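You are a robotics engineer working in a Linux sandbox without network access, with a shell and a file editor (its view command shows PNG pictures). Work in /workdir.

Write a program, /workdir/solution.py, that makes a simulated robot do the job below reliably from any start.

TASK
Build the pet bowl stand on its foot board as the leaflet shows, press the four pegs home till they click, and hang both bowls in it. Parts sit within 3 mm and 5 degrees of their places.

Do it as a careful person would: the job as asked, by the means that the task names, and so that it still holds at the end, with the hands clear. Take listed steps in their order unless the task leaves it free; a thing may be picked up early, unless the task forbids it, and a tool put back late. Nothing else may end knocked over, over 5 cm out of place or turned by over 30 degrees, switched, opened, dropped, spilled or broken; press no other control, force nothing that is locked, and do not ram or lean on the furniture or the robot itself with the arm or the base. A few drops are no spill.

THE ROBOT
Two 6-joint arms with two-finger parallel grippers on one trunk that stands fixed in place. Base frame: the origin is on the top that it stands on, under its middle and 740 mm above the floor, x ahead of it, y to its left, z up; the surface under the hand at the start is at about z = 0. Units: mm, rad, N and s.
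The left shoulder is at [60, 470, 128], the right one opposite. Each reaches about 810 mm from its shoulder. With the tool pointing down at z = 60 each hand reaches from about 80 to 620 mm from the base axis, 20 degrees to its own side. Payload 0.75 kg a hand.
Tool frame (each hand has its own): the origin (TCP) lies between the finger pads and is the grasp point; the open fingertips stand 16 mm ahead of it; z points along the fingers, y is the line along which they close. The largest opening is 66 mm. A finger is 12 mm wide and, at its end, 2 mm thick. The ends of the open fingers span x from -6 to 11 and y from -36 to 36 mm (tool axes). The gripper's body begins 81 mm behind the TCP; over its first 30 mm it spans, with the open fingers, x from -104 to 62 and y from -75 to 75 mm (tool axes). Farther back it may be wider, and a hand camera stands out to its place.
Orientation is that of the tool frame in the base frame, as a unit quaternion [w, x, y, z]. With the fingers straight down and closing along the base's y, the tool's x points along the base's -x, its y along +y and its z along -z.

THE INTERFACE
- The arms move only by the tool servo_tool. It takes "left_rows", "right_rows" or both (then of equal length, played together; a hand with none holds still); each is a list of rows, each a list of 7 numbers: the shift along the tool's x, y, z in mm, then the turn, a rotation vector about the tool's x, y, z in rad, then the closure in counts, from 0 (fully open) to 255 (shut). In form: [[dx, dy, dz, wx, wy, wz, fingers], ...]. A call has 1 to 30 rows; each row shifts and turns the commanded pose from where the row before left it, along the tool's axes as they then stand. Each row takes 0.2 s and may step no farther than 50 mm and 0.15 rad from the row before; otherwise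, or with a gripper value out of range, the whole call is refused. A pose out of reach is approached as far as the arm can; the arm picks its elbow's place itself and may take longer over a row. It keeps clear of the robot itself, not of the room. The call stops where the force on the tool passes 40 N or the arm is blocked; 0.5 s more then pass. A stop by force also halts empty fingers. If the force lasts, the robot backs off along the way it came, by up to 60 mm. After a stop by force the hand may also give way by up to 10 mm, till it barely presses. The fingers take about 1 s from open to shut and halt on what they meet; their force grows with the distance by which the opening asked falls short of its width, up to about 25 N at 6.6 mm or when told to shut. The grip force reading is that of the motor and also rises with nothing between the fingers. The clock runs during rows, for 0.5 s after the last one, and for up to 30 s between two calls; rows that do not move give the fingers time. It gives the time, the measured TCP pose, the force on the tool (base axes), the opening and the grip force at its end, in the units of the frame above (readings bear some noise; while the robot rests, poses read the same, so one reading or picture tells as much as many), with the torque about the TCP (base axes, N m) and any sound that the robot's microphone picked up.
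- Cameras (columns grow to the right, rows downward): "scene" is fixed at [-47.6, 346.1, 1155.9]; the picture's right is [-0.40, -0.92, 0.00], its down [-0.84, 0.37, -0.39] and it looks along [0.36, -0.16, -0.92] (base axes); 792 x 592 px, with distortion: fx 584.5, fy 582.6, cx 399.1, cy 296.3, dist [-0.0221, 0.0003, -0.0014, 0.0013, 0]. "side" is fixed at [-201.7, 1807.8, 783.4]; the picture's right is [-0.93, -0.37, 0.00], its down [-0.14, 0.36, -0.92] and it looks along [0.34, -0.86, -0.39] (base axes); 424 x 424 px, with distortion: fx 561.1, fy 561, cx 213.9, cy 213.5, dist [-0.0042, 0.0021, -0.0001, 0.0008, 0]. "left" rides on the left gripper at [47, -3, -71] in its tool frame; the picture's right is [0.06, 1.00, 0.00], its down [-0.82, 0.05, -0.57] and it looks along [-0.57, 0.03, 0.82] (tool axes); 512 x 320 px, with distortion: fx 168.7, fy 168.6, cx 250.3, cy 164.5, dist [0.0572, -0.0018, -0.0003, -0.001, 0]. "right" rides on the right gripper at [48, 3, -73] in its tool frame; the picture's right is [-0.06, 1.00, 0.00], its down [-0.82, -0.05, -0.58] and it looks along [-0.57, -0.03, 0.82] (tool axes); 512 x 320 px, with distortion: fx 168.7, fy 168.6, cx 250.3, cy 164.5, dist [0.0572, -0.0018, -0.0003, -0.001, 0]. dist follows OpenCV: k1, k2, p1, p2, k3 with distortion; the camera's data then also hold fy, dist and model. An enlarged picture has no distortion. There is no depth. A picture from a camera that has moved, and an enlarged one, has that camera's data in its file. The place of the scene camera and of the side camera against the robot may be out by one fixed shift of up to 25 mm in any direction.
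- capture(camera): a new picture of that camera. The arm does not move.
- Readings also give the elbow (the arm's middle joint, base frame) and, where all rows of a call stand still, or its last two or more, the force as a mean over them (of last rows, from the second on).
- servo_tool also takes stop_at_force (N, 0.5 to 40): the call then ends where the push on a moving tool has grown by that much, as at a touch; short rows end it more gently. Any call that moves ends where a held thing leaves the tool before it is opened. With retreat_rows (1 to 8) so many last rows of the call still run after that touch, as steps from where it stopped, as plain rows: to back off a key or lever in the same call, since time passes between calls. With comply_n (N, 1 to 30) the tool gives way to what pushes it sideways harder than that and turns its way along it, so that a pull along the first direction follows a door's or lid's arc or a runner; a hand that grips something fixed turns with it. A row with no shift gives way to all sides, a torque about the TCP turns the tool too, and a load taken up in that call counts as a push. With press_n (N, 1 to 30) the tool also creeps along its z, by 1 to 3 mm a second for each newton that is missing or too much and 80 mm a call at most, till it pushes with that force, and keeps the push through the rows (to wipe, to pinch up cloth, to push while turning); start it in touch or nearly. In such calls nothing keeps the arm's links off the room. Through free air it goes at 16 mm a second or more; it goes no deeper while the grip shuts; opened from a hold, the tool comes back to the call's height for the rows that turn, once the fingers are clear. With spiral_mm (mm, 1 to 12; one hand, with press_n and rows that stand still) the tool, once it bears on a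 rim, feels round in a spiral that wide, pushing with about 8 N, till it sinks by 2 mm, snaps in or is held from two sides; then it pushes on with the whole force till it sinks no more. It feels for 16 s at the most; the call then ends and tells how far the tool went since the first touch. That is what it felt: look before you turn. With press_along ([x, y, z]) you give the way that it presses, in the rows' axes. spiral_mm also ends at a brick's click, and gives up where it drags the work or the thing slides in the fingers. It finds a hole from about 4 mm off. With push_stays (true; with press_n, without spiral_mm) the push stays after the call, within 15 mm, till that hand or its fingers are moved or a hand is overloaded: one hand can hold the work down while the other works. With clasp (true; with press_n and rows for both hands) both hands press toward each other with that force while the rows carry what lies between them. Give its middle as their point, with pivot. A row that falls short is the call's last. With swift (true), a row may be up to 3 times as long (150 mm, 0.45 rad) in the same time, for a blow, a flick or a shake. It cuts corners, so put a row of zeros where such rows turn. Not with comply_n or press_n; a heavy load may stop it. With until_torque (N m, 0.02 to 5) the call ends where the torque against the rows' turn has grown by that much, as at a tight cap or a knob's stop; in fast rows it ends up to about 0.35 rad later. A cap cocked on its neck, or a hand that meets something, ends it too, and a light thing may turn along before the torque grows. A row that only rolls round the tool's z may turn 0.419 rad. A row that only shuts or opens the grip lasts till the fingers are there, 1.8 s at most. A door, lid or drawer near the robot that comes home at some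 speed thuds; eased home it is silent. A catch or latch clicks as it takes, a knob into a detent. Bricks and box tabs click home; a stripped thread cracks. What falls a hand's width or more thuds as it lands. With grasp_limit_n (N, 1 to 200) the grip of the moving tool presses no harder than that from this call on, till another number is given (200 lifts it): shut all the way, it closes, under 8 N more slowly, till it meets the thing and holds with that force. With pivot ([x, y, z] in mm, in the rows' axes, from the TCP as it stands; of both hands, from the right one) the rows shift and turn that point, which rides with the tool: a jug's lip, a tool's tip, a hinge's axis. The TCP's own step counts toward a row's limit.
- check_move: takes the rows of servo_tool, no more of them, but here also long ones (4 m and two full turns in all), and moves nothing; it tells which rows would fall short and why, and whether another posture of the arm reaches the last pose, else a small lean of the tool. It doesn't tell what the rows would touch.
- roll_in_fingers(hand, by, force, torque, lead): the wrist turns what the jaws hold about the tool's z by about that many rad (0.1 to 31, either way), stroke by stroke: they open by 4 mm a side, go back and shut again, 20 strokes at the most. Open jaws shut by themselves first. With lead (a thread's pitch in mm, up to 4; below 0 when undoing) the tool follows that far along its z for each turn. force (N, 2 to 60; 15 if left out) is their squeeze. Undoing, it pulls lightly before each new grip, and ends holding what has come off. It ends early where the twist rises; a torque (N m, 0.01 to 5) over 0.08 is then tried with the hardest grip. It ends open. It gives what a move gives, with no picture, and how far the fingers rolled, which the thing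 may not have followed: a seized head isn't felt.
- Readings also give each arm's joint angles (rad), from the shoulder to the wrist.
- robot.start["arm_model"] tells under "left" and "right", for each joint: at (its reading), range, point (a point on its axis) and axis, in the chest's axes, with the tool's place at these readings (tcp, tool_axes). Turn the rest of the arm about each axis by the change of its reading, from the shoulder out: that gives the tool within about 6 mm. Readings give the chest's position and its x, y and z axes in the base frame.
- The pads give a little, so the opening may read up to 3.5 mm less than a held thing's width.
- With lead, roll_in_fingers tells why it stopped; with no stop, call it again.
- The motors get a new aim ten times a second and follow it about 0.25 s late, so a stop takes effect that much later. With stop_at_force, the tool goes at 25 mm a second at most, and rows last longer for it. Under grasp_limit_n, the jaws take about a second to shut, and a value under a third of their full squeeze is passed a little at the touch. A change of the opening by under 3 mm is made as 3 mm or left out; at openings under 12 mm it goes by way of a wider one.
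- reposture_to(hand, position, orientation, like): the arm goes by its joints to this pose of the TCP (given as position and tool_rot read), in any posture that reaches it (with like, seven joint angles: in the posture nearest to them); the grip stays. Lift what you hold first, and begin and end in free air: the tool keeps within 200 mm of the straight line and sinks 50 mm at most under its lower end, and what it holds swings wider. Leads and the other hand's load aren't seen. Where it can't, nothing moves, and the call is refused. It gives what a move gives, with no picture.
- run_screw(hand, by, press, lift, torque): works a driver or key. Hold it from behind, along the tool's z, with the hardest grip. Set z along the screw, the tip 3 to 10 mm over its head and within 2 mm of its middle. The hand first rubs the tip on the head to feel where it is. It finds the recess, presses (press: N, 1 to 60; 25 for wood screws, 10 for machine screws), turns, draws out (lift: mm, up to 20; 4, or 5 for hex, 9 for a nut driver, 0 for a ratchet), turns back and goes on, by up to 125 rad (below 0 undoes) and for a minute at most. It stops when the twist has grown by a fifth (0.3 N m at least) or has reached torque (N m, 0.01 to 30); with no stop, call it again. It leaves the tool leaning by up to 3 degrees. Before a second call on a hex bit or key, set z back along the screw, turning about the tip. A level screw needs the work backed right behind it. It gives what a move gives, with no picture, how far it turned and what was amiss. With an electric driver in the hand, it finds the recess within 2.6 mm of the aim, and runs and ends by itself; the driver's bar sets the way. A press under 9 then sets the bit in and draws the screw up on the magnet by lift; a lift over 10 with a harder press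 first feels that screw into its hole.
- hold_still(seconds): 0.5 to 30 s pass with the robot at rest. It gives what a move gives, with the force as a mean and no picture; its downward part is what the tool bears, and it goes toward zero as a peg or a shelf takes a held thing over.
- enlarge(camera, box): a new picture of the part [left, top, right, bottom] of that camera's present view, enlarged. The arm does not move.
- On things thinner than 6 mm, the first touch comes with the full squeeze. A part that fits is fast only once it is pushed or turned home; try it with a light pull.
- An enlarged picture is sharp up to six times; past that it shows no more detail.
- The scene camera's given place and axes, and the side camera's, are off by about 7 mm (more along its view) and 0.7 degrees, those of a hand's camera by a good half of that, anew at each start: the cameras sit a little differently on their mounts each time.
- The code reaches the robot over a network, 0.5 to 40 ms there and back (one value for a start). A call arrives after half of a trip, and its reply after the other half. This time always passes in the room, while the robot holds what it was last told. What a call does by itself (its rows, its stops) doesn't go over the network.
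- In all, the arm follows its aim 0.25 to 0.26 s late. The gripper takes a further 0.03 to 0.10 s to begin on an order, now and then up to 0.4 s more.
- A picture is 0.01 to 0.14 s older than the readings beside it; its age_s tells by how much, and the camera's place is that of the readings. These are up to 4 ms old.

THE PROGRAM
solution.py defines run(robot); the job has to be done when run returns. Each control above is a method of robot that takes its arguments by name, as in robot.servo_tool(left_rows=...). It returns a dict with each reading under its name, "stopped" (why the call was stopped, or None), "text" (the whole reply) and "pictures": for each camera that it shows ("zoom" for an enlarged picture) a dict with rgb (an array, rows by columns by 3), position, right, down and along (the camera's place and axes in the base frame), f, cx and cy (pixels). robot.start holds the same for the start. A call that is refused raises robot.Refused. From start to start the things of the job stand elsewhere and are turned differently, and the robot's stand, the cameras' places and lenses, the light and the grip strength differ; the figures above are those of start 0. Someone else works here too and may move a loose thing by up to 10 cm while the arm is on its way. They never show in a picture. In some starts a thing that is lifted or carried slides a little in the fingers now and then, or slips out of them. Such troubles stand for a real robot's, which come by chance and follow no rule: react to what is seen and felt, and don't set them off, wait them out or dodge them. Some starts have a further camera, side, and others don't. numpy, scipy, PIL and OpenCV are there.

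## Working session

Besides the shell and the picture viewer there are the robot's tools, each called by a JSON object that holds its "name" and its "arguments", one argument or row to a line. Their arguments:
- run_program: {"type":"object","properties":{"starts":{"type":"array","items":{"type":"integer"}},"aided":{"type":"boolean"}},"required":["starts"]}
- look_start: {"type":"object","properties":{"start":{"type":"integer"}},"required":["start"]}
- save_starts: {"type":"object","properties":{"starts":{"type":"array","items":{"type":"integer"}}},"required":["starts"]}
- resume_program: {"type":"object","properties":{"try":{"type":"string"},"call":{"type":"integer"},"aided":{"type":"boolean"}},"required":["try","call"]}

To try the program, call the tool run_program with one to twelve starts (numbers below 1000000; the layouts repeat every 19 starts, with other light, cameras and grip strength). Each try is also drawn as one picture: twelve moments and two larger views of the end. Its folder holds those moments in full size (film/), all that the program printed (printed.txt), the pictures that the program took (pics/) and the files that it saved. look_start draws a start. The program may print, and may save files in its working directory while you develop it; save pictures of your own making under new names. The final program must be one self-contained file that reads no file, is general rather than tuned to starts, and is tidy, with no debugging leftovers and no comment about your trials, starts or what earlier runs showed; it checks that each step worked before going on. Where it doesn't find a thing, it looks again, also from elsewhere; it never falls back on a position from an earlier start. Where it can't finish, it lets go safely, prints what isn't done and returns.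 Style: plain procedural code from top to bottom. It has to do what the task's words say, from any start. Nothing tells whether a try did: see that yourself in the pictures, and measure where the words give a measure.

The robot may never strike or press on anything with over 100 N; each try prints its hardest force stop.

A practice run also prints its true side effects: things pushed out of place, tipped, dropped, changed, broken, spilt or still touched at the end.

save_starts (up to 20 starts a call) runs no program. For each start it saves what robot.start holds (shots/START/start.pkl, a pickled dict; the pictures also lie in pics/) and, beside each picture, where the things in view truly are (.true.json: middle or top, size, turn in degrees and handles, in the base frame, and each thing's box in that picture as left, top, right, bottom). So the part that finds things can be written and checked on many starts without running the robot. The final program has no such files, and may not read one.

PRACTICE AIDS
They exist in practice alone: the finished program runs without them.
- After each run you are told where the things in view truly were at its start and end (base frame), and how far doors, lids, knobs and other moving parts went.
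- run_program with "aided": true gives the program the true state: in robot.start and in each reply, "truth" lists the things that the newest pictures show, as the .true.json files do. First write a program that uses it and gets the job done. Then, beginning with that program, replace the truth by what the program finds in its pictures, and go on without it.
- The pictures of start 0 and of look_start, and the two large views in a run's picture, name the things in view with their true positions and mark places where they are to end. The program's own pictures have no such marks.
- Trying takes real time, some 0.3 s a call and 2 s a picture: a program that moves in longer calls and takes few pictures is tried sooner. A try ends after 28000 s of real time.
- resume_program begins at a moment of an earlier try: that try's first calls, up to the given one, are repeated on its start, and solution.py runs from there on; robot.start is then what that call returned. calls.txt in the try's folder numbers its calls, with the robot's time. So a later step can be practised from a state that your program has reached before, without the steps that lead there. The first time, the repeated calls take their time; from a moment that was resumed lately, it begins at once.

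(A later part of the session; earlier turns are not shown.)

```bash
cd /workdir && cat src/g_belief.py; cat src/e_parts.py
```

```text
# ---------------------------------------------------------------- where everything is: one Kalman filter over a tree of frames

state = {}
things = {}
arms = {}
WOBBLE, JITTER = doubt(0.7, 0.2), doubt(0.1, 0.03)


def hang(name, parent, T, cov, **more):
    """Enters a frame afresh, with its pose relative to its parent (None is the room)."""
    if name not in things:
        n = len(state['cov'])
        state['cov'] = np.pad(state['cov'], (0, 6))
        things[name] = dict(at=slice(n, n + 6), gain=np.eye(6))
    things[name].update(parent=parent, T=T, **more)
    at = things[name]['at']
    state['cov'][at], state['cov'][:, at] = 0, 0
    state['cov'][at, at] = cov


def loosen(name, cov):
    at = things[name]['at']
    state['cov'][at, at] += cov


def locate(name):
    return np.eye(4) if name is None else locate(things[name]['parent']) @ things[name]['T']


def sensitivity(name):
    """How the filter's errors move a frame, in its own axes."""
    if name is None:
        return np.zeros((6, len(state['cov'])))
    thing = things[name]
    J = adjoint(inv(thing['T'])) @ sensitivity(thing['parent'])
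    J[:, thing['at']] += thing['gain']
    return J


def relative(name, frame):
    """The pose of one frame in another, its sensitivity and its covariance."""
    T = inv(locate(frame)) @ locate(name)
    H = sensitivity(name) - adjoint(inv(T)) @ sensitivity(frame)
    return T, H, H @ state['cov'] @ H.T


def rehang(name, parent, cov):
    """Lets a frame ride with another parent from now on, keeping what is known of it."""
    T, H, _ = relative(name, parent)
    P, at = state['cov'], things[name]['at']
    P[at] = H @ P
    P[:, at] = P @ H.T
    things[name].update(parent=parent, T=T)
    loosen(name, cov)


def correct(H, info, pull):
    """The filter's update for a measurement given by its information matrix and vector."""
    P = state['cov']
    K = P @ H.T @ np.linalg.inv(np.eye(6) + info @ H @ P @ H.T)
    P = P - K @ info @ H @ P
    state['cov'], change = (P + P.T) / 2, K @ pull
    for thing in things.values():
        thing['T'] = thing['T'] @ twist(thing['gain'] @ change[thing['at']])
    for hand, arm in arms.items():
        arm['offsets'] = arm['offsets'] + change[things[hand + ' arm']['at']]


def snapshot():
    return state['cov'].copy(), {name: thing['T'] for name, thing in things.items()}, {hand: arm['offsets'] for hand, arm in arms.items()}


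def go_back(cov, poses, offsets):
    """Puts the filter back to a snapshot."""
    state['cov'] = cov.copy()
    for name, T in poses.items():
        things[name]['T'] = T
    for hand in SIDE:
        arms[hand]['offsets'] = offsets[hand]


def expect(name, frame, T, cov):
    """Tells the filter about where a frame must be in another."""
    now, H, _ = relative(name, frame)
    info = np.linalg.inv(cov)
    correct(H, info, info @ untwist(inv(now) @ T))


def note_joints(hand, q):
    """Takes in a joint reading. What the arm's model misses changes as the arm travels."""
    arm, node, tool = arms[hand], things[hand + ' arm'], things[hand]
    T = fk(hand, q + arm['offsets'])
    far, angle = gap(T, node['T'])
    keep = np.exp(-far / 400 - angle / 80)
    arm['q'], node['T'] = q, T
    node['gain'] = np.kron(np.eye(2), T[:3, :3].T) @ jacobian(hand, q + arm['offsets'])
    tool['T'] = twist(keep * untwist(tool['T']))
    state['cov'][tool['at']] *= keep
    state['cov'][:, tool['at']] *= keep
    loosen(hand, (1 - keep ** 2) * WOBBLE + min(1.0, far + 3 * angle) * JITTER)


def parts(*kinds):
    return [name for name, thing in things.items() if 'kind' in thing and (not kinds or thing['kind'] in kinds)]


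def kind_of(name):
    return things[name]['kind']


def held(hand):
    return next((name for name in parts() if things[name]['parent'] == hand), None)


def joints(hand):
    return arms[hand]['q'] + arms[hand]['offsets']


def part_bodies(name, T=None):
    T = locate(name) if T is None else T
    return [(s, T @ U) for s, U in HULLS[kind_of(name)]]


def arm_bodies(hand, q=None, width=None, load=None):
    """The solids of an arm and of its load, given as (part, pose in the tool's frame)."""
    base = things[hand + ' base']['T']
    upper, fore, _, tool = (base @ T for T in link_frames(hand, joints(hand) if q is None else q))
    tool = tool @ things[hand]['T']
    bodies = [(UPPER_ARM, upper), (FOREARM, fore)] + hand_bodies(tool, arms[hand]['width'] if width is None else width)
    return (part_bodies(load[0], tool @ load[1]) if load else []) + bodies


def room_bodies(skip=()):
    """Everything but the arms and the parts named."""
    fixed = [(s, things[hand + ' base']['T'] @ pose(SHOULDER[hand]) @ U) for hand in SIDE for s, U in PEDESTAL]
    loose = [body for name in parts() if name not in skip and not things[name]['lost'] for body in part_bodies(name)]
    return [(s, np.eye(4)) for s in [BENCH_TOP, NEXT_BENCH] + MAST] + fixed + state['fixtures'] + loose


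# ---------------------------------------------------------------- looking

def take_picture(camera, points=None, most=6.0, least=1.0):
    """A picture, enlarged so far that it just shows the points."""
    robot, lens, frame = state['robot'], state['lens'][camera], camera + ' camera'
    size, zoom = np.array(lens['rgb'].shape[1::-1]), 1.0
    if points is not None:
        uv = project(dict(lens, T=locate(frame)), points).clip(0, size)
        zoom = np.clip((size / (np.ptp(uv, axis=0) + 6)).min(), least, most)
    if zoom > 1.15:
        corner = ((uv.min(0) + uv.max(0) - size / zoom) / 2).clip(0, size - size / zoom)
        picture = robot.enlarge(camera=camera, box=[int(v) for v in np.r_[corner, corner + size / zoom]])['pictures']['zoom']
    else:
        picture = robot.capture(camera=camera)['pictures'][camera]
    return dict(as_view(picture), T=locate(frame), frame=frame, grey=lens['grey'])


def screens(view, name):
    """The walls that may stand between a picture's camera and a part."""
    walls = [walls_of(room_bodies([name])[1:], -0.3)]
    for hand in SIDE:
        own, bodies = view['frame'] == hand + ' camera', arm_bodies(hand)
        margin = 0.7 if own else 0.7 + 2 * np.sqrt(np.diag(relative(hand, view['frame'])[2])[:3].max())
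        walls.append(walls_of(bodies[:-1] if own else bodies, min(margin, 6)))
    walls, reach = np.concatenate(walls), np.linalg.norm(SHAPES[kind_of(name)]['half']) + 25
    h = heights(walls, [view['T'][:3, 3], locate(name)[:3, 3]])
    return walls[~((h[..., 0] > 0) & (h[..., 1] > reach)).any(1) & (h[..., 0].max(1) > 0)]


def observe(view, name, shape=None, least=0.6):
    """Matches a part's edges in a picture and corrects the filter: True or False, None if it hardly shows.

    A picture tells little of a peg's distance, or of how far along a rail the hand that took the picture holds it."""
    view['T'], T = locate(view['frame']), locate(name)
    shape, walls = (shape, None) if shape else (SHAPES[kind_of(name)], screens(view, name))
    alike = [other for other in parts() if other != name and not things[other]['lost'] and SHAPES[kind_of(other)]['material'] == shape['material']]
    holes = [(hole, locate(top)) for top in parts('top') for hole in PEG_HOLES if shape['material'] == 'peg']
    view['backdrop'] = walls_of(holes + [body for other in alike for body in part_bodies(other)])
    P, N, outline, _, _, scale, _ = edges_in_view(view, shape, T, walls)
    if outline.sum() < 12 or scale[outline].sum() < 25:
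        return None
    _, H, cov = relative(name, view['frame'])
    prior = 2 * cov + doubt(0.4, 0.2)
    U, post, share = fit_shape(view, shape, T, prior, walls, np.sqrt(np.mean(unsureness(P, N, prior) ** 2)))
    if share < least or surprise(T, U, prior) > 30:
        return False
    info = np.linalg.inv(post) - np.linalg.inv(prior)
    extent, eye = np.square(shape['half']), apply(inv(T), view['T'][:3, 3])
    endwise = 'rail' in name and view['frame'] == f"{things[name]['parent']} camera"
    depth = np.r_[4 * EX if endwise else eye * shape.get('scale', 0), 0, 0, 0]
    soften = np.linalg.inv(np.eye(6) + info @ (doubt(0.15, np.degrees(0.3 / np.sqrt(extent.sum() - extent))) + np.outer(depth, depth)))
    correct(H, soften @ info, soften @ np.linalg.solve(post, untwist(inv(T) @ U)))
    return True


def recheck(view, name, slack, shape=None, least=0.6):
    """Observes a part; if it is not where it was thought to be, searches for it within a slack."""
    seen = observe(view, name, shape, least)
    if seen is False:
        before = snapshot()
        loosen(name, slack)
        seen = observe(view, name, shape, least + 0.1)
        if not seen:
            go_back(*before)
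    return seen


def nearby(camera, count=4):
    """The parts that look largest from a camera."""
    view = dict(state['lens'][camera], T=locate(camera + ' camera'))
    seen = {name: apply(inv(view['T']), locate(name)[:3, 3]) for name in parts() if not things[name]['lost']}
    size = {name: max(SHAPES[kind_of(name)]['half']) / np.linalg.norm(p) for name, p in seen.items()
            if p[2] > 30 and in_picture(view, pixels(view, p), -40)}
    return sorted(size, key=size.get, reverse=True)[:count]


def corners_of(name, grow=0.0):
    return apply(locate(name), (np.array(list(np.ndindex(2, 2, 2))) * 2 - 1) * np.add(SHAPES[kind_of(name)]['half'], grow))


# ---------------------------------------------------------------- the parts (origin in the middle, z up as built)

CORNERS = [(145 * i, 66 * j) for i in (-1, 1) for j in (-1, 1)]
BOWL_HOLES = [(-70, 0), (70, 0)]
HOLDER_HOLES = [(x, 0) for x in (-66, -22, 22, 66)]


def lying(axis, quarters):
    return rot(axis * quarters * np.pi / 2)


def rail_shape(length, body, height, cuts=()):
    h = height / 2
    return block_shape([(-body / 2, body / 2, -7, 7, -h, h), (-length / 2, length / 2, -4, 4, -h, h)], cuts, 0.9)


def with_rings(shape, rings):
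    return dict(shape, edges=np.vstack([shape['edges']] + rings))


def leg_shape():
    shape = block_shape([(-15, 15, -15, 15, -36.7, 53.5), (-8, 8, -8, 8, -53.5, -36.7)],
                        [(7.6, 16, -4.25, 4.25, 25.7, 54), (-4.25, 4.25, 7.6, 16, 25.7, 54)], 0.3, 1.5)
    return with_rings(shape, [ring_points(EZ * 53.5, 4.25, (0, -90))])


def top_shape():
    shape = block_shape([(-170, 170, -85, 85, -7, 7)], bevel=0.6, step=3)
    E = shape['edges']
    holes = [(x, y, 56.5) for x, y in BOWL_HOLES] + [(x, y, 4.75) for x, y in CORNERS]
    shape.update(edges=E[(np.abs(E[:, 0]) < 163) | (np.abs(E[:, 1]) < 78)], holes=holes)
    return with_rings(shape, [ring_points([x, y, 7 * up], r, (90 - 90 * up, -90), 0.2, 3) for x, y, r in holes for up in (1, -1)])


def peg_shape():
    """The peg's gloss mirrors the background along its outline, so it looks a little thinner than it is."""
    rings = (21, 7, (0, 58)), (19, 8.85, (58, 105)), (9, 8.85, (180, 105)), (-19.6, 3.85, (140, 90)), (-21, 2.8, (180, 140))
    rows = [row for z, radius, faces in rings for row in ring_points(EZ * z, radius, faces, step=1.5)]
    for radius, lo, hi in ((8.85, 9.7, 19), (3.85, -19.3, 8.5)):
        rows += [np.r_[0, 0, z, way * EZ, np.zeros(6), radius] for z in np.arange(lo, hi, 1.3) for way in (1, -1)]
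    return dict(edges=np.array(rows), boxes=[], holes=[], rods=[(8.45, 9.2, 18.8), (3.55, -19.6, 9.2)], scale=0.04)


def bowl_shape():
    rim = ring_points(EZ * 20.3, 63.5, (0, 165), step=3) + ring_points(EZ * 20.5, 54.3, (0, -78), step=3)
    return dict(edges=np.array(rim), boxes=[], holes=[], rods=[(48, -20, 18)])


def holder_shape():
    shape = block_shape([(-85, 85, -15, 15, -10, 10)], step=3)
    return with_rings(shape, [ring_points([x, y, 10], 4.4, (0, -90)) for x, y in HOLDER_HOLES])


def board_shape():
    return block_shape([(-170, 170, -85, 85, -12, 12)], [(x - 8.5, x + 8.5, y - 8.5, y + 8.5, -6, 13) for x, y in CORNERS], 0.3, 2.5)


def finger_shape(width):
    """The outline of the two fingers as their hand's camera sees it, in the tool's frame."""
    wires = [((14.2, 13.1, -9.3), (9.4, 1.3, 16.1)), ((9.4, 0, 16.1), (-0.7, 0, 16.3)), ((-0.7, 0, 16.3), (-22.9, 6.3, -45))]
    rows = []
    for side in (1, -1):
        for wire in np.add(wires, [0, width / 2, 0]) * [1, side, 1]:
            rows += edge_points(*wire[::side], np.zeros(3), np.zeros(3), 0.0, 1.5)[1:-1]
    return dict(edges=np.array(rows), boxes=[], holes=[], rods=[], material='finger', half=(15, 40, 20))


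def rail_rests(height):
    return [pose((0, 0, height / 2)), pose((0, 0, 7), lying(EX, 1))]


# rests: the ways it can lie on the bench; twins: turns that look alike from afar; same: turns that change nothing.
HALF_TURNS = [np.eye(3), lying(EZ, 2), lying(EX, 2), lying(EY, 2)]
SHAPES = {
    'board': dict(board_shape(), material='board', count=1, half=(170, 85, 12), rests=[pose((0, 0, 12))]),
    'top': dict(top_shape(), material='pine', count=1, half=(170, 85, 7), rests=[pose((0, 0, 7))]),
    'holder': dict(holder_shape(), material='beech', count=1, half=(85, 15, 10), rests=[pose((0, 0, 10))]),
    'leg': dict(leg_shape(), material='pine', count=4, half=(15, 15, 53.5), rests=[pose((0, 0, 15), lying(EY, 1))],
                twins=[lying(EZ, k) for k in range(4)]),
    'long rail': dict(rail_shape(272.6, 258.6, 28, [(-4.25, 4.25, 2.1, 8, -6, 15)]), material='pine', count=2,
                      half=(136.3, 7, 14), rests=rail_rests(28), twins=HALF_TURNS),
    'end rail': dict(rail_shape(114.6, 100.6, 28), material='pine', count=2, half=(57.3, 7, 14), rests=rail_rests(28)),
    'cross rail': dict(rail_shape(126.6, 116.6, 20), material='pine', count=1, half=(63.3, 7, 10), rests=rail_rests(20)),
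    'peg': dict(peg_shape(), material='peg', count=4, half=(9, 9, 21), rests=[pose((0, 0, 7.3), rot(EY * np.radians(80)))]),
    'bowl': dict(bowl_shape(), material='steel', count=2, half=(63.5, 63.5, 20.5), rests=[pose((0, 0, 20.5))]),
}


def hull_solids(kind):
    x, y, z = SHAPES[kind]['half']
    if kind == 'bowl':
        return [(solid((-47, 47, -21, 21, -z), (-61, 61, -26, 26, z)), turned(EZ, 45 * k)) for k in range(4)]
    if kind == 'peg':
        return [(box(-8.5, 8.5, -8.5, 8.5, 9, z, 6), np.eye(4)), (box(-4, 4, -4, 4, -z, 9, 6), np.eye(4))]
    if kind == 'leg':
        return [(box(-x, x, -y, y, -36.7, z), np.eye(4)), (box(-8, 8, -8, 8, -z, -36.7), np.eye(4))]
    return [(box(-x, x, -y, y, -z, z), np.eye(4))]


HULLS = {kind: hull_solids(kind) for kind in SHAPES}
PEG_HOLES = [box(x - 5.5, x + 5.5, y - 5.5, y + 5.5, 6.5, 7.2) for x, y in CORNERS]
```

```bash
cd /workdir && sed -n 1,80p src/j_plan.py; cat tmp/m.py; cat tmp/dev.py; cat src/x_dev.py; cat tmp/lg.sh
```

```text
# ---------------------------------------------------------------- where the parts belong, and how they can be held

def seat_table():
    """The seats in the leaflet's order: pose on the board, depth of the fit, and the points of earlier seats that take the part."""
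    seats = []

    def add(kind, x, y, z, yaw, depth, mates):
        seats.append(dict(kind=kind, T=pose((x, y, z)) @ turned(EZ, yaw), depth=depth, mates=[(m, np.r_[p, z]) for m, p in mates]))

    add('board', 0, 0, 0, 0, 0, [])
    for (x, y), yaw in zip(CORNERS, (0, 270, 90, 180)):
        add('leg', x, y, 48.7, yaw, 16.8, [(0, (x - 20, y)), (0, (x + 20, y))])
    for y, yaw, legs in ((-66, 0, (1, 3)), (66, 180, (2, 4))):
        add('long rail', 0, y, 88.2, yaw, 28, zip(legs, [(-134, y), (134, y)]))
    for x, legs in ((-145, (1, 2)), (145, (3, 4))):
        add('end rail', x, 0, 88.2, 90, 28, zip(legs, [(x, -55), (x, 55)]))
    add('cross rail', 0, 0, 92.2, 90, 20, [(5, (0, -61)), (6, (0, 61))])
    add('top', 0, 0, 109.2, 0, 0, enumerate(CORNERS, 1))
    for x, y in CORNERS:
        add('peg', x, y, 107.2, 0, 30, [(10, (x - 20, y)), (10, (x + 20, y))])
    for x, y in BOWL_HOLES:
        add('bowl', x, y, 98.2, 0, 38, [(10, (x - 20, y)), (10, (x + 20, y))])
    return seats


SEATS = seat_table()
PINCH, FINGERTIP = np.array([4.3, 0, 10]), np.array([4.3, 0, 16.3])
SPINS = [rot(EZ * k * np.pi / 12) for k in range(24)]
ALIKE = {'end rail': HALF_TURNS, 'cross rail': HALF_TURNS, 'top': HALF_TURNS, 'peg': SPINS, 'bowl': SPINS}
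BARS = ('leg', 'long rail', 'end rail', 'cross rail')
LET_GO_ABOVE = {'peg': 10, 'bowl': 26.5}
LEEWAY = {'leg': 2.5, 'long rail': (9, 4), 'end rail': (9, 4), 'cross rail': (9, 4), 'top': 10, 'peg': 3, 'bowl': 8}
CENTRED = {'top': 1.0, 'bowl': 1.8}
PUSHES = {'leg': (8, 16), 'long rail': (5, 10), 'end rail': (5, 10), 'cross rail': (5, 10), 'peg': (10, 17, 24, 31), 'bowl': (4,)}


def seat_pose(index, foot=None):
    """Where a part has to go, given where the parts that take it (or just the one under a foot) really are."""
    seat, board = SEATS[index], locate('board')
    if any(m not in state['seated'] for m, _ in seat['mates']):
        return board @ seat['T']
    meant = np.array([p for _, p in seat['mates']])
    found = np.array([apply(inv(board) @ locate(state['seated'][m]) @ inv(SEATS[m]['T']), p) for m, p in seat['mates']])
    a, b = meant - meant.mean(0), found - found.mean(0)
    yaw = np.arctan2(np.cross(a, b)[:, 2].sum(), (a * b).sum())
    used = slice(None) if foot is None or 'rail' not in seat['kind'] else [np.linalg.norm(meant - apply(seat['T'], foot), axis=1).argmin()]
    return board @ pose(found[used].mean(0), rot(EZ * yaw)) @ pose(-meant[used].mean(0)) @ seat['T']


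def pinches(point, inward, across, width, pitches, cost=0.0):
    """Tool poses in a part's frame that pinch a point from one side, at some pitches and either way round."""
    return [dict(T=facing(point, inward, way * across) @ turned(EY, pitch) @ pose(-PINCH), width=width, cost=cost, roll=0.45)
            for way in (1, -1) for pitch in pitches]


def end_on(eye):
    """Tells if from this point, in a peg's frame, its head hides how its shaft points."""
    return unit(eye - 19 * EZ)[2] > 0.9


def grasp_list(kind):
    """The ways to hold a kind of part. A bowl hangs level only if the outer fingertip reaches its wall under the rim."""
    fan, grasps = (0, -20, 20, -35, 35), []
    if kind == 'leg':
        for across in (EX, EY):
            grasps += pinches((0, 0, 20), -EZ, across, 30, (0, -20, 20, -35, 35, -50, 50))
            for way in (1, -1):
                grasps += pinches((0, 0, -17), way * np.cross(across, EZ), across, 30, fan)
    elif 'rail' in kind:
        height = SHAPES[kind]['half'][2]
        for x, cost in ((-18, 0), (18, 0), (-60, 0.5), (60, 0.5)) if kind == 'long rail' else ((0, 0), (-28, 0.4), (28, 0.4)):
            for way in (1, -1) if kind == 'long rail' else (1,):
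                grasps += pinches((x, 0, way * (14 - height) / 2), -way * EZ, EY, 14, fan, cost)
                grasps += pinches((x, way * 3, 0), -way * EY, EZ, 2 * height, fan, cost)
    elif kind == 'top':
        grasps = pinches((0, 0, 2.5), -EZ, EX, 27.5, (0, -12, 12, -24, 24, -34, 34))
    elif kind == 'peg':
        for pitch in (0, 20, 42, 60, 80, 100, 120):
def main(robot):
    if robot.start['t'] < 1: return job(robot)
    resume(robot, '037'); state['mishaps'].clear(); DEV['cap'] = 2
    DEV['until'] = {'leg': 'long rail', 'top': 'bowl', 'peg': 'bowl', 'cross rail': 'top'}.get(kind_due())
    build(); withdraw(RESTING)
for n in ('survey','look_for','calibrate','travel','settle_twin','close_in','take','slide','watch','insert','insert_rail','lay_on','pick','pass_on','put_down','place','grip','make_sure','set_aside','centre','astray','enter','hover','see_held'): traced(n)
def where(hand=None):
    n=DEV.get('name'); i=DEV.get('seat')
    if n is None or i is None: return ''
    return (str(misfit(n,i)[::3 if 'bowl' in n else 1].round(1).tolist()).replace(',',''),tw(inv(seat_pose(i))@locate(n))[3:])+(('F',state['reply'][hand+'_contact_force']) if hand else ())
_settle,_dip,_bear,_feel,_slide,_lu,_lg,_fo,_ins,_press,_plan=settle,dip,bear_down,feel_in,slide,line_up,let_go,feet_out,inspect,press,plan
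def settle(hand,T,point,within,*a):
    n=DEV['n']; m0=shortfall(hand,T,point); r=_settle(hand,T,point,within,*a); m=shortfall(hand,T,point)
    log('  settle',r,DEV['n']-n,np.r_[m0[:3],np.degrees(m0[3:])],'->',np.r_[m[:3],np.degrees(m[3:])]); return r
def dip(hand,point,d):
    r=_dip(hand,point,d); log('  dip %.1f'%d,r or '',*where(hand)); return r
def bear_down(hand,T,point,f,*a):
    r=_bear(hand,T,point,f,*a); log('  bear',f,r,'short',shortfall(hand,T,point)[:3],'tilt %.0f'%tilt_of(T),'F',state['reply'][hand+'_contact_force']); return r
def feel_in(hand,*a):
    t=state['reply']['t']; r=_feel(hand,*a); log('  feel',*a,r,'%.1f s'%(state['reply']['t']-t),*where(hand)); return r
def slide(hand,*a,**k):
    r=_slide(hand,*a,**k)
    if k.get('free') is False and held(hand): log('  slid',r or '',*where(hand))
    return r
def line_up(hand,*a):
    r=_lu(hand,*a); log('  lined',a[-1][0].round(),'tilt %.0f'%tilt_of(locate(hand)),*where()); return r
def let_go(hand,*a):
    log('  letgo',*where(hand)); return _lg(hand,*a)
def feet_out(hand,*a):
    r=_fo(hand,*a); log('  out',r[0].astype(int),int(r[1]),*where()); return r
def inspect(hand,name,index):
    r=_ins(hand,name,index); log('  inspect',r,*where(),'sd',sd(relative(name,'board')[2])); return r
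def press(hand,name,index):
    r=_press(hand,name,index); log('  pressed',r); return r
class Enough(Exception): pass
_next=next_step
def next_step():
    checkpoint('plan'); kind=kind_due()
    if sum(state['mishaps'].values())>DEV.get('cap',3) or kind==DEV.get('until'): raise Enough
    t=time.process_time(); step=_next()
    if step is None: log('NO PLAN',kind); print('no plan',kind); return
    log('STEP',*[v for k,v in step.items() if k in ('do','hand','name','seat','chain','opening')],'%.1f'%step['cost'],'cpu %.0f'%(time.process_time()-t)); DEV['seat']=step.get('seat'); DEV['name']=held(step['hand'])
    return step
def stepper(k,f):
    def g(step):
        r=f(step)
        if k=='place' and not r: log('SEATED')
        if r and r!='lies otherwise': print(step.get('name') or DEV['name'],k,r[:40])
        return r
    return g
STEPS={k:stepper(k,f) for k,f in {'pick':pick,'pass':pass_on,'put down':put_down,'place':place}.items()}
def resume(robot,*runs):
    import glob
    best=[]
    for f in [f for run in runs for f in glob.glob('/workdir/runs/%s*/ck_*.pkl'%run)]:
        r=pickle.load(open(f,'rb'))[0]['reply']; dt=robot.start['t']-r['t']
        if -0.2<dt<60: best.append((0.02*dt+sum(np.abs(np.subtract(r[h+'_position'],robot.start.get(h+'_position',r[h+'_position']))).max() for h in SIDE),f))
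    f=min(best)[1]; print('resume',f[14:]); restore(robot,f)
    if 'ground' not in state:
        restore(robot,min(glob.glob(os.path.dirname(f)+'/ck_*.pkl'),key=lambda f:int(f.split('_')[-1][:-4]))); note_ground(); g=state['ground']; restore(robot,f); state['ground']=g


# ================================================================ DEV ONLY
import pickle, time, os, sys, traceback, copy
np.set_printoptions(suppress=True, linewidth=200, precision=1)
DEV = dict(calls=[], n=0, out=None, t0=time.process_time(), w0=time.time())
def log(*a):
    if DEV['out'] is None: DEV['out'] = open('dbg.txt', 'w')
    print('%3d %5.0f' % (DEV['n'], state['reply']['t'] if state else 0), *a, file=DEV['out'], flush=True)
def tw(T):
    x = untwist(T); return np.r_[x[:3], np.degrees(x[3:])]
def sd(C):
    x = np.sqrt(np.abs(np.diag(C))); return np.r_[x[:3], np.degrees(x[3:])]
class Rec:
    def __init__(s, robot): s.r = robot; s.start = robot.start; s.Refused = robot.Refused
    def __getattr__(s, k):
        def f(**kw):
            r = getattr(s.r, k)(**kw); DEV['n'] += 1
            DEV['calls'].append((k, kw, {a: b if a != 'pictures' else {c: {x: y for x, y in p.items() if x != 'rgb'} for c, p in b.items()} for a, b in r.items()}))
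            if 'text' in r and not r.get('pictures'):
                head = [l for l in r['text'].split('\n') if not l.startswith(('t:', 'left', 'right', 'chest', 'stops so', 'truth'))]
                if head and k != "check_move": log('REPLY', k, head)
            if r.get('truth'): DEV['truth'] = r['truth']
            return r
        return f
def overlay(view, shape, T, colour, walls=None):
    k = 2 if view['rgb'].shape[1] <= 512 else 1
    if 'dbg' not in view:
        view['dbg'] = cv2.resize(view['rgb'].clip(0, 255).astype(np.uint8), None, fx=k, fy=k); view['n'] = DEV['n']
    for u in edges_in_view(view, shape, T, walls)[3]:
        x, y = np.round((u + .5) * k - .5).astype(int); view["dbg"][y:y + 2, x:x + 2] = colour
    os.makedirs('dbg', exist_ok=True); cv2.imwrite('dbg/%03d.jpg' % view['n'], view['dbg'][..., ::-1], [cv2.IMWRITE_JPEG_QUALITY, 92, cv2.IMWRITE_JPEG_SAMPLING_FACTOR, cv2.IMWRITE_JPEG_SAMPLING_FACTOR_444])
_observe, _fit = observe, fit_shape
def fit_shape(view, shape, T, cov, walls, *a):
    r = _fit(view, shape, T, cov, walls, *a); DEV['fit'] = (r, walls, shape); return r
def observe(view, name, *a, **k):
    DEV['fit'] = None; X, _, C = relative(name, view['frame']); T = locate(name); V = locate(view['frame'])
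    ok = _observe(view, name, *a, **k)
    if DEV['fit']:
        (U, post, share), walls, shape = DEV['fit']; v = dict(view, T=V)
        if not ok: overlay(v, shape, T, (255, 0, 255), walls)
        overlay(v, shape, U, (0, 0, 255) if ok else (255, 0, 0), walls); view['dbg'], view['n'] = v['dbg'], v['n']
        DEV.setdefault('obs', []).append(dict(n=DEV['n'], name=name, frame=view['frame'], V=V, T=T, C=C, walls=walls, backdrop=view.get('backdrop'), ok=ok, U=U, share=share))
        log('   obs', view['frame'][:5], name, ok, '%.2f' % share, tw(inv(T) @ U), 'prior', sd(C))
    return ok
def checkpoint(tag):
    pickle.dump(({k: v for k, v in state.items() if k != 'robot'}, things, arms, DEV['n']), open('ck_%d.pkl' % DEV['n'], 'wb')); log('CHECKPOINT', tag)
def restore(robot, path):
    s, t, a, DEV['n'] = pickle.load(open(path, 'rb'))
    for d, e in ((state, s), (things, t), (arms, a)): d.clear(); d.update(e)
    state['robot'] = robot; state.setdefault('clicks', 0); [things[n].setdefault('handled', 0) for n in parts()]
    if 'left_position' in robot.start: note_reply(robot.start)
def report():
    for n in parts(): log('  part', n, locate(n)[:3, 3], locate(n)[2, :3], things[n]['parent'], 'LOST' if things[n]['lost'] else '')
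    for h in SIDE: log('  arm', h, np.degrees(arms[h]['offsets']), 'base', tw(inv(pose(SHOULDER[h])) @ things[h + ' base']['T'] @ pose(SHOULDER[h])), 'mount', tw(inv(arms[h]['mount']) @ things[h + ' camera']['T']), 'lag', (arms[h]['lag'] * 1e3).round().astype(int).tolist())
def traced(name):
    f = globals()[name]
    def g(*a, **k):
        t = time.process_time(); r = f(*a, **k)
        short = lambda x: x if isinstance(x, (str, bool, int, type(None))) else round(float(x), 1) if isinstance(x, (float, np.floating)) else bool(x) if isinstance(x, np.bool_) else '.'
        log(name, *[short(x) for x in a], '->', short(r), 'cpu %.1f' % (time.process_time() - t) if time.process_time() - t > .5 else ''); return r
    globals()[name] = g
job = run
def run(robot):
    robot = Rec(robot)
    try:
        main(robot)
    except Enough:
        pass
    except Exception:
        log(traceback.format_exc()); print(traceback.format_exc()[-600:])
    finally:
        pickle.dump(DEV['calls'], open('calls.pkl', 'wb')); pickle.dump(DEV.get('obs', []), open('obs.pkl', 'wb'))
        if state: report(); checkpoint('end')
        print('seated', len(state.get('seated', ())) - 1, 'cpu %.0f wall %.0f' % (time.process_time() - DEV['t0'], time.time() - DEV['w0']))
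#!/bin/bash
# tmp/lg.sh run [from to [more]]
awk -v a=${2:-0} -v b=${3:-99999} '$1>=a && $1<=b' runs/$1/dbg.txt | grep -E "STEP|REPLY|dip|bear|feel|turned|lined| out |letgo|inspect|press|-> [a-z]|NO PLAN|LOST|Error|survey|${4:-XXX}" | sed -e "s/np.float64//; s/'//g; s/  */ /g" | cut -c1-150
```

```bash
cd /workdir && sed -n 300,316p src/k_skill.py; tmp/lg.sh 038_start237 330 615 | cut -c1-130 | head -120
```

```text
def reseat(index):
    """Forgets all about a built-in part but that it is in its seat, with the play that it has there."""
    seat, name = SEATS[index], state['seated'][index]
    if seat['kind'] == 'leg':
        hang(name, 'board', seat['T'].copy(), spread(seat['T'], (0.35, 0.35, 0.15), (0.7, 0.7, 0.8), seat['T'] @ pose(-45 * EZ)))
    elif seat['kind'] == 'top':
        loosen(name, doubt((0.8, 0.8, 0.1), (0.05, 0.05, 0.3)))
    else:
        turn = np.degrees(1 / np.array(SHAPES[seat['kind']]['half']))
        hang(name, 'board', seat['T'].copy(), doubt((1.2, 1.2, 0.2), (0.2 * turn[1], 0.2 * turn[0], min(turn[0], 1.0))))


def shaken(hand, index, shift):
    """Allows for what a touch may have moved."""
    loosen(hand, WOBBLE)
    loosen('board', board_slack(shift))
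    for mate in {m for m, _ in SEATS[index]['mates']} - {0}:
341 411 lined -133.0 tilt 5 [[2.5 -0.3 31.0] [2.1 -0.1 40.9]] [-0.7 -2.1 0. ]
342 413 dip 8.0 [[1.6 0.5 21.5] [1.2 1.2 30.9]] [ 0.9 -2. 0.2] F [0.1, 1.5, 0.8]
344 413 out [0 1] 0 [[1.7 0.4 22.3] [1.4 1.8 30.4]] [ 1. -1.7 0.3]
354 419 lined 133.0 tilt 5 [[-1.4 -1.3 21.4] [-1.7 0.1 30.4]] [-0.2 -1.9 0.3]
355 420 dip 7.4 [[-1.5 -1.9 13.8] [-1.8 -0.7 22.8]] [ 1. -1.9 0.3] F [-1.4, 5.1, -1.4]
357 420 out [0 0] 1 [[-1.4 -1.5 15.3] [-1.6 -0.7 19.4]] [ 1.2 -0.9 0.2]
360 422 out [0 0] 0 [[-0.6 -1.1 7.5] [-0.7 -0.7 7.3]] [0.3 0. 0.1]
363 424 out [0 0] 0 [[-0.5 -1.5 0.3] [-0.6 -1.1 0.8]] [ 0.2 -0.1 0.1]
363 424 letgo [[-0.5 -1.5 0.3] [-0.6 -1.1 0.8]] [ 0.2 -0.1 0.1] F [0.4, 0.6, 5.1]
369 428 inspect True [[0.2 2.6 -0.9] [-0.1 2.0 -0.5]] [ 4.4 -0.1 -0.1] sd [0.3 0.3 0.3 0.8 0.2 0.1]
372 428 STEP pick left long rail 1 42 [(left, 40)] 0.6 cpu 0
384 446 STEP place left 6 41.0 [(left, 152)] 0.3 cpu 0
399 462 lined -133.0 tilt 18 [[3.4 0.1 30.7] [2.9 1.5 43.5]] [ 1. -2.8 0.3]
400 464 dip 7.7 [[2.7 -0.1 22.5] [2.4 2.1 32.7]] [-1.7 -2.2 0.4] F [0.8, 2.8, 0.4]
402 464 out [0 1] 0 [[2.9 -0.4 22.6] [2.5 2.3 33.2]] [-1.7 -2.3 0.5]
412 470 lined 133.0 tilt 18 [[-1.1 0.0 21.4] [-1.5 0.5 31.9]] [ 1.1 -2.3 0.1]
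413 471 dip 8.9 [[-2.3 -1.1 14.6] [-2.5 -0.7 20.9]] [-1.4 -1.4 0.1] F [1.1, 0.9, 1.3]
415 471 out [0 0] 0 [[-1.9 -1.3 14.5] [-2.2 -0.7 21.2]] [-1.4 -1.4 0.1]
418 473 out [0 0] 0 [[-0.5 -0.2 8.5] [-0.7 -0.3 8.2]] [-0.3 0.1 -0. ]
420 475 out [0 0] 0 [[0.1 -0.6 -0.3] [-0.2 0.2 1.7]] [-0.1 -0.5 0.2]
420 475 letgo [[0.1 -0.6 -0.3] [-0.2 0.2 1.7]] [-0.1 -0.5 0.2] F [0.7, 0.4, 5.1]
426 479 inspect True [[0.3 -0.3 0.0] [0.1 0.4 1.4]] [-0.8 -0.3 0.1] sd [0.3 0.2 0.3 0.7 0.2 0.1]
429 479 STEP pick left end rail 2 42 [(left, 0)] -0.0 cpu 0
440 499 STEP place left 8 40.8 [(left, 60)] 0.0 cpu 0
453 511 lined 54.0 tilt 5 [[-1.7 0.2 43.0] [-2.3 0.1 32.7]] [-0.2 5.4 -0. ]
454 513 dip 9.7 [[-1.7 -0.1 30.0] [-2.2 -0.0 22.9]] [0.8 3.7 0. ] F [-3.8, 3.3, -1.3]
456 513 out [1 0] 0 [[-1.7 -0.0 30.0] [-2.1 0.1 22.9]] [0.8 3.7 0. ]
464 517 lined -54.0 tilt 5 [[1.8 -0.3 32.4] [1.2 -0.5 23.8]] [-0.2 4.5 -0.1]
465 518 dip 9.4 [[2.6 0.6 21.2] [2.3 0.4 15.2]] [ 0.7 3.1 -0.1] F [-1.4, -0.5, 1.8]
467 518 out [0 0] 0 [[2.3 0.5 21.6] [1.9 0.3 15.6]] [ 0.7 3.1 -0.1]
470 520 out [0 0] 0 [[0.6 -1.3 9.2] [0.4 -1.1 10.7]] [-0.2 -0.8 0.1]
473 522 out [0 0] 0 [[0.9 -0.9 1.3] [0.7 -0.7 2.5]] [ 0.1 -0.7 0.1]
473 522 letgo [[0.9 -0.9 1.3] [0.7 -0.7 2.5]] [ 0.1 -0.7 0.1] F [0.4, -0.6, 2.9]
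479 526 inspect True [[-0.7 -0.2 0.1] [-0.7 -0.8 -0.1]] [-1. 0.1 -0.3] sd [0.3 0.2 0.3 0.8 0.4 0.2]
479 526 STEP pick left end rail 1 42 [(left, 0)] -0.0 cpu 0
490 541 STEP place left 7 40.8 [(left, 60)] 0.0 cpu 0
493 549 travel right . -> fell short 
500 553 lined 54.0 tilt 5 [[-2.0 0.3 43.7] [-3.2 -0.3 32.1]] [ 0. 6.2 -0.3]
501 554 dip 9.1 [[-1.7 0.9 32.1] [-2.6 -0.0 23.8]] [-0.6 4.4 -0.5] F [-0.1, 2.0, 0.5]
502 554 out [1 0] 0 [[-2.0 0.8 32.3] [-3.1 -0.2 22.1]] [-0.7 5.5 -0.5]
506 556 lined -54.0 tilt 3 [[1.8 -0.3 32.6] [0.8 -0.1 24.5]] [0. 4.3 0.1]
507 557 dip 9.6 [[3.2 -0.8 23.0] [2.4 -0.8 18.1]] [-0.3 2.6 -0. ] F [-0.6, -1.2, 2.5]
508 557 out [0 0] 0 [[3.0 -0.8 23.3] [2.2 -1.0 17.8]] [-0.3 2.9 -0.1]
510 559 out [0 0] 1 [[-0.1 0.0 16.3] [-0.8 -0.4 11.2]] [ 0.2 2.7 -0.2]
510 559 letgo [[-0.1 0.0 16.3] [-0.8 -0.4 11.2]] [ 0.2 2.7 -0.2] F [-0.2, 6.3, -4.0]
518 568 inspect True [[-0.6 1.3 -0.4] [-0.2 1.4 -0.5]] [3.6 0. 0. ] sd [0.2 0.3 0.4 0.7 0.4 0.3]
518 568 STEP pick right cross rail 42 [(right, 0), (left, 0)] 0.8 cpu 1
534 588 STEP put down right 40.8 [(right, 60), (left, 0)] 0.8 cpu 0
538 597 dip 4.4 
538 597 letgo
542 600 STEP pick left cross rail 42 [(left, 0)] -0.0 cpu 0
553 618 STEP place left 9 40.8 [(left, 60)] 0.0 cpu 0
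567 636 lined 60.0 tilt 5 [[-2.8 -0.2 36.3] [-2.7 -0.4 23.9]] [ 0.7 5.8 -0.1]
568 638 dip 8.9 [[-3.3 -0.3 22.6] [-2.9 -0.2 15.1]] [ 1.1 3.4 -0. ] F [-2.8, 5.4, -1.7]
570 638 out [1 0] 0 [[-3.3 -0.4 22.9] [-2.8 -0.4 15.3]] [ 1.2 3.5 -0. ]
581 644 lined -60.0 tilt 5 [[1.0 0.6 23.9] [1.1 1.0 13.3]] [0.9 4.9 0.2]
582 646 dip 8.9 [[1.1 0.5 14.5] [1.5 1.4 7.1]] [1.1 3.4 0.4] F [1.6, 0.9, 0.1]
584 646 out [0 0] 0 [[0.9 0.3 15.3] [1.2 1.5 6.6]] [1.2 4. 0.5]
587 648 out [0 0] 0 [[-0.8 0.1 3.9] [-0.2 0.3 1.8]] [-0.2 0.9 0.1]
587 648 letgo [[-0.8 0.1 3.9] [-0.2 0.3 1.8]] [-0.2 0.9 0.1] F [-1.5, 6.0, -2.4]
593 652 inspect True [[2.0 -0.1 2.4] [-2.2 1.3 2.4]] [-0.2 0.1 0.7] sd [0.3 0.4 0.3 0.9 0.3 0.3]
601 662 dip 4.0 [[2.0 -0.0 2.6] [-2.2 1.2 2.4]] [-0.4 0.1 0.6] F [-3.0, 5.9, -1.8]
602 663 bear 5 None short [-0.5 -0.6 5. ] tilt 0 F [1.8, -1.1, 8.3]
603 665 bear 10 None short [ 0.1 -2.3 6.1] tilt 0 F [-0.1, -0.1, 7.5]
605 668 pressed left
611 674 inspect True [[1.0 0.9 -3.5] [0.9 2.2 0.4]] [-0.6 -1.9 0.6] sd [0.8 0.5 1.7 1.1 1.9 0.3]
611 674 STEP pick left top 55.5 [(left, 0)] 0.0 cpu 0
```

```bash
cd /workdir && ls runs/038_start237 | grep -v ck_ | head -20; ls runs/038_start237/pics | head -8; ls shots | head -3; ls shots/$(ls shots | head -1)/pics; head -c 900 shots/$(ls shots | head -1)/pics/*scene.true.json; cat tmp/pk.py; df -h . | tail -1
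```

```text
calls.pkl
calls.txt
dbg
dbg.txt
film
film.png
obs.pkl
pics
printed.txt
solution.py
000_left.json
000_left.png
000_right.json
000_right.png
000_scene.json
000_scene.png
000_side.json
000_side.png
0
1
10
000_left.json
000_left.png
000_left.true.json
000_right.json
000_right.png
000_right.true.json
000_scene.json
000_scene.png
000_scene.true.json
000_side.json
000_side.png
000_side.true.json
{"time_s": 0.0, "things": [{"name": "foot board", "centre": [242.0, 259.0, 12.0], "size": [340.0, 170.0, 24.0], "yaw": 8.0, "tilt": 0, "foot_top_z": [0.0, 24.0], "box": [294, 310, 452, 472]}, {"name": "stand leg", "centre": [148.0, -167.0, 15.0], "size": [30.0, 30.0, 107.0], "yaw": -148.0, "tilt": 90, "foot_top_z": [0.0, 30.0], "box": [554, 315, 595, 360]}, {"name": "stand leg", "centre": [264.0, -237.0, 15.0], "size": [30.0, 30.0, 107.0], "yaw": 175.0, "tilt": 90, "foot_top_z": [0.0, 30.0], "box": [550, 266, 602, 290]}, {"name": "stand leg", "centre": [366.0, -225.0, 15.0], "size": [30.0, 30.0, 107.0], "yaw": 175.0, "tilt": 90, "foot_top_z": [0.0, 30.0], "box": [523, 231, 574, 255]}, {"name": "stand leg", "centre": [451.0, -144.0, 15.0], "size": [30.0, 30.0, 107.0], "yaw": -173.0, "tilt": 90, "foot_top_z": [0.0, 30.0], "box": [482, 218, 521, 238]}, {"name": "long rail", "centre": [468.0exec(open('tmp/meas.py').read())
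import pickle,copy
def picmap(run):
    """call number -> picture path"""
    calls=pickle.load(open('runs/%s/calls.pkl'%run,'rb')); fs=sorted(glob.glob('runs/%s/pics/*.json'%run),key=lambda f:int(f.split('/')[-1].split('_')[0]))
    J=[(f,json.load(open(f))) for f in fs]; out={}; j=0
    for n,(k,kw,r) in enumerate(calls,1):
        if k in('capture','enlarge'):
            p=list(r['pictures'].values())[0]
            for i in range(j,len(J)):
                d=J[i][1]
                if abs(d['f']-p['f'])<.2 and abs(d['cx']-p['cx'])<.2 and np.abs(np.array(d['position'])-p['position']).max()<.11: out[n]=(J[i][0][:-5]+'.png',kw['camera']); j=i+1; break
    return out
def getview(run,n,M={}):
    if run not in M: M[run]=picmap(run),pickle.load(open(sorted(glob.glob('runs/%s/ck_*.pkl'%run))[0],'rb'))[0]['lens']
    f,cam=M[run][0][n]
    return dict(as_view(pic(f)),grey=M[run][1][cam]['grey'],frame=cam+' camera',raw=pic(f)['rgb'])
def ck(run,n):
    s,t,a,_=pickle.load(open('runs/%s/ck_%d.pkl'%(run,n),'rb'))
    for d,e in ((state,s),(things,t),(arms,a)): d.clear(); d.update(e)
def tw(T):
    x=untwist(T); return np.r_[x[:3],np.degrees(x[3:])]
np.set_printoptions(suppress=True,precision=2,linewidth=180)
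/dev/vda        252G   29G   53G  35% /
```

```bash
cd /workdir && grep -E "obs .* (leg|long rail)|STEP|letgo|inspect" runs/038_start237/dbg.txt | awk '$1>=355 && $1<=372 || $1>=470 && $1<=520 || $1>=553 && $1<=570' | sed -e "s/  */ /g; s/prior.*//" | cut -c1-100 | head -90
```

```text
357 420 obs right long rail 2 True 0.88 [ 1. 0.5 -1.3 0.5 1.4 0.4] 
357 420 obs left long rail 2 True 0.91 [-0.3 0.1 0.2 -0. -0.3 -0.3] 
360 422 obs right long rail 2 True 0.67 [ 0.6 0.1 -0.2 0.3 0.2 0.2] 
360 422 obs left long rail 2 True 0.95 [ 0.1 0.1 0.4 -0. -0.3 -0.2] 
363 424 obs right long rail 2 True 0.71 [-1.2 0.5 -0.2 0.4 0.1 0.4] 
363 424 obs left long rail 2 True 0.97 [ 0.1 -0. 0.4 0. -0.4 -0.2] 
363 424 letgo [[-0.5 -1.5 0.3] [-0.6 -1.1 0.8]] [ 0.2 -0.1 0.1] F [0.4, 0.6, 5.1]
369 428 obs right leg 4 True 0.97 [-0.4 0.1 -0.1 0.8 0.7 0.5] 
369 428 obs right leg 2 True 0.95 [-0. -1.2 -0. -0.3 -0.3 -0.2] 
369 428 obs right long rail 2 True 0.97 [-0.2 0.9 -1.3 6.6 -0.4 -0.5] 
369 428 obs left leg 2 True 0.85 [-0.1 0. 0.4 -0.1 0.1 0.1] 
369 428 obs left long rail 2 True 0.96 [-0.3 0. 0.7 0.2 0.3 0.4] 
369 428 obs scene leg 2 True 0.99 [ 0.1 -0. 0. -0.1 0.4 0.2] 
369 428 obs scene long rail 2 True 0.96 [ 0.2 0. 0.1 0.4 -0. -0. ] 
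369 428 inspect True [[0.2 2.6 -0.9] [-0.1 2.0 -0.5]] [ 4.4 -0.1 -0.1] sd [0.3 0.3 0.3 0.8 0.2 0.1]
372 428 STEP pick left long rail 1 42 [('left', 40)] 0.6 cpu 0
470 520 obs left long rail 2 True 0.96 [-0.2 -0.3 -0. -0. -0. 0. ] 
473 522 obs left long rail 2 True 1.00 [-0.4 0. 0. 0. -0. 0. ] 
473 522 letgo [[0.9 -0.9 1.3] [0.7 -0.7 2.5]] [ 0.1 -0.7 0.1] F [0.4, -0.6, 2.9]
479 526 obs right leg 2 True 0.99 [ 0.3 -1.1 0. -0.4 -0.3 -0.6] 
479 526 obs right leg 3 True 0.99 [-0.1 0. 0.2 -0.3 0. 1.2] 
479 526 obs left leg 2 True 0.98 [0.1 0.1 0.2 0.2 0.3 0.2] 
479 526 obs left leg 3 True 0.83 [-0. -0.2 0.7 -0.1 -0. -0.6] 
479 526 obs left long rail 1 True 0.92 [ 0. 0.2 -0.1 -0.6 0. 0.1] 
479 526 obs left long rail 2 True 0.94 [ 0.2 0.1 -0.3 0.1 -0. -0. ] 
479 526 obs scene leg 2 True 0.99 [-0.1 0. -0.1 -0. 0.2 0.1] 
479 526 obs scene leg 3 True 0.95 [-0.1 0.1 0. 0.2 0.2 -0. ] 
479 526 inspect True [[-0.7 -0.2 0.1] [-0.7 -0.8 -0.1]] [-1. 0.1 -0.3] sd [0.3 0.2 0.3 0.8 0.4 0.2]
479 526 STEP pick left end rail 1 42 [('left', 0)] -0.0 cpu 0
490 541 STEP place left 7 40.8 [('left', 60)] 0.0 cpu 0
492 546 obs left long rail 1 True 0.99 [ 0.5 -0.7 -0.6 -1. -0.1 -0.1] 
492 546 obs left long rail 2 True 0.96 [ 0. 0.1 0.4 0.2 -0.1 -0.1] 
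495 549 obs left leg 1 True 0.70 [ 0.2 -0.3 -0.1 0.2 0.1 -0. ] 
495 549 obs left long rail 1 True 0.99 [-0.2 -0.1 -0. -0.4 -0. -0. ] 
495 549 obs left long rail 2 True 0.89 [ 0.2 0.1 0.4 0.3 -0.1 -0. ] 
498 552 obs left leg 1 True 0.75 [ 0.1 -0. 0.4 -0. 0.1 -0.1] 
498 552 obs left long rail 2 True 0.94 [ 0.1 0.1 0.4 0.1 -0.1 -0. ] 
500 553 obs left leg 1 True 0.81 [-0. 0. -0. -0. 0. -0.2] 
502 554 obs left long rail 2 True 0.90 [ 0.2 0.1 0.2 -0. -0. -0. ] 
505 556 obs left long rail 2 True 0.88 [ 0.1 -0.2 0.2 0. -0. -0. ] 
508 557 obs left long rail 2 True 0.92 [-0. -0.1 -0.1 -0.1 0. -0. ] 
510 559 obs left long rail 2 True 0.99 [ 0. -0.1 0.2 0. 0.1 0. ] 
510 559 letgo [[-0.1 0.0 16.3] [-0.8 -0.4 11.2]] [ 0.2 2.7 -0.2] F [-0.2, 6.3, -4.0]
515 563 obs left leg 4 True 0.89 [-0.1 -0.5 0.4 -0.6 -0.3 0.4] 
515 563 obs left leg 1 True 0.82 [-0.4 0.1 0.3 -0.1 -0.2 0.2] 
515 563 obs left long rail 1 True 0.74 [ 0.5 -0.3 0.6 -0.2 0. -0.4] 
515 563 obs left long rail 2 True 0.97 [ 0.5 0.7 0.2 0.4 -0.2 0.1] 
518 568 obs left leg 4 True 0.80 [ 1.1 -0.2 1.4 -0.5 0.5 -0. ] 
518 568 obs left leg 1 True 0.88 [ 0.1 -0.2 0.4 -0.1 0.2 -0. ] 
518 568 obs left long rail 2 True 0.94 [-0.3 -0.1 0.5 -0. 0.1 -0.1] 
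518 568 obs left long rail 1 True 0.97 [-0. -0.4 0.6 0.6 -0.1 -0.2] 
518 568 obs left leg 4 True 0.97 [ 0.1 0.6 -0.3 0.2 0. 0. ] 
518 568 obs left leg 1 True 0.94 [-0.3 0.1 -0. -0.1 0.2 0.2] 
518 568 inspect True [[-0.6 1.3 -0.4] [-0.2 1.4 -0.5]] [3.6 0. 0. ] sd [0.2 0.3 0.4 0.7 0.4 0.3]
518 568 STEP pick right cross rail 42 [('right', 0), ('left', 0)] 0.8 cpu 1
553 618 STEP place left 9 40.8 [('left', 60)] 0.0 cpu 0
555 620 obs left long rail 1 True 0.98 [ 0.3 -0.3 -0.2 0. -0.1 -0.1] 
555 620 obs left long rail 2 True 0.86 [ 0.2 0.5 -0.1 0.2 0. 0. ] 
560 632 obs left long rail 2 True 0.92 [ 0.1 0.2 0.5 -0. 0.1 0. ] 
560 632 obs left long rail 1 True 0.98 [-0.1 0.2 0. -0.1 0. -0.1] 
560 632 obs scene long rail 2 True 0.72 [ 1.1 0.4 0.2 0.7 0.2 -0.5] 
560 632 obs right long rail 2 True 0.95 [-0. -0.8 -0.1 0.2 0. -0.1] 
560 632 obs right long rail 1 True 0.90 [ 0.4 -0.4 0.9 -0. -0.1 -0.1] 
564 634 obs right long rail 2 True 0.88 [-0.3 -1.3 -0. 0.3 -0. 0.1] 
564 634 obs right long rail 1 True 0.93 [-0. -0.7 0.8 -0.6 -0.1 -0.1] 
564 634 obs left long rail 2 True 0.86 [-0.2 -0. 0.3 0. 0.1 -0.1] 
564 634 obs left long rail 1 True 0.87 [-0. -0.9 -0.1 0.3 0. 0.1] 
564 634 obs scene long rail 2 False 0.58 [ 0.2 0.4 0.1 0.7 0.1 -0.4] 
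567 636 obs right long rail 2 True 0.87 [-0.1 -0.7 -0.2 0.2 0. 0.1] 
567 636 obs right long rail 1 True 0.94 [-0.1 -0.4 0.2 -0.4 -0. -0. ] 
567 636 obs left long rail 2 True 0.90 [-0. -0.2 0.2 0. 0. -0. ] 
567 636 obs left long rail 1 True 1.00 [-0. -0.5 -0. 0.1 -0. -0. ] 
570 638 obs right long rail 2 True 0.89 [-0.1 -0.5 -0.2 0.1 0. 0.1] 
570 638 obs left long rail 2 True 0.90 [-0.1 -0.1 0.2 0. 0.1 -0. ] 
```

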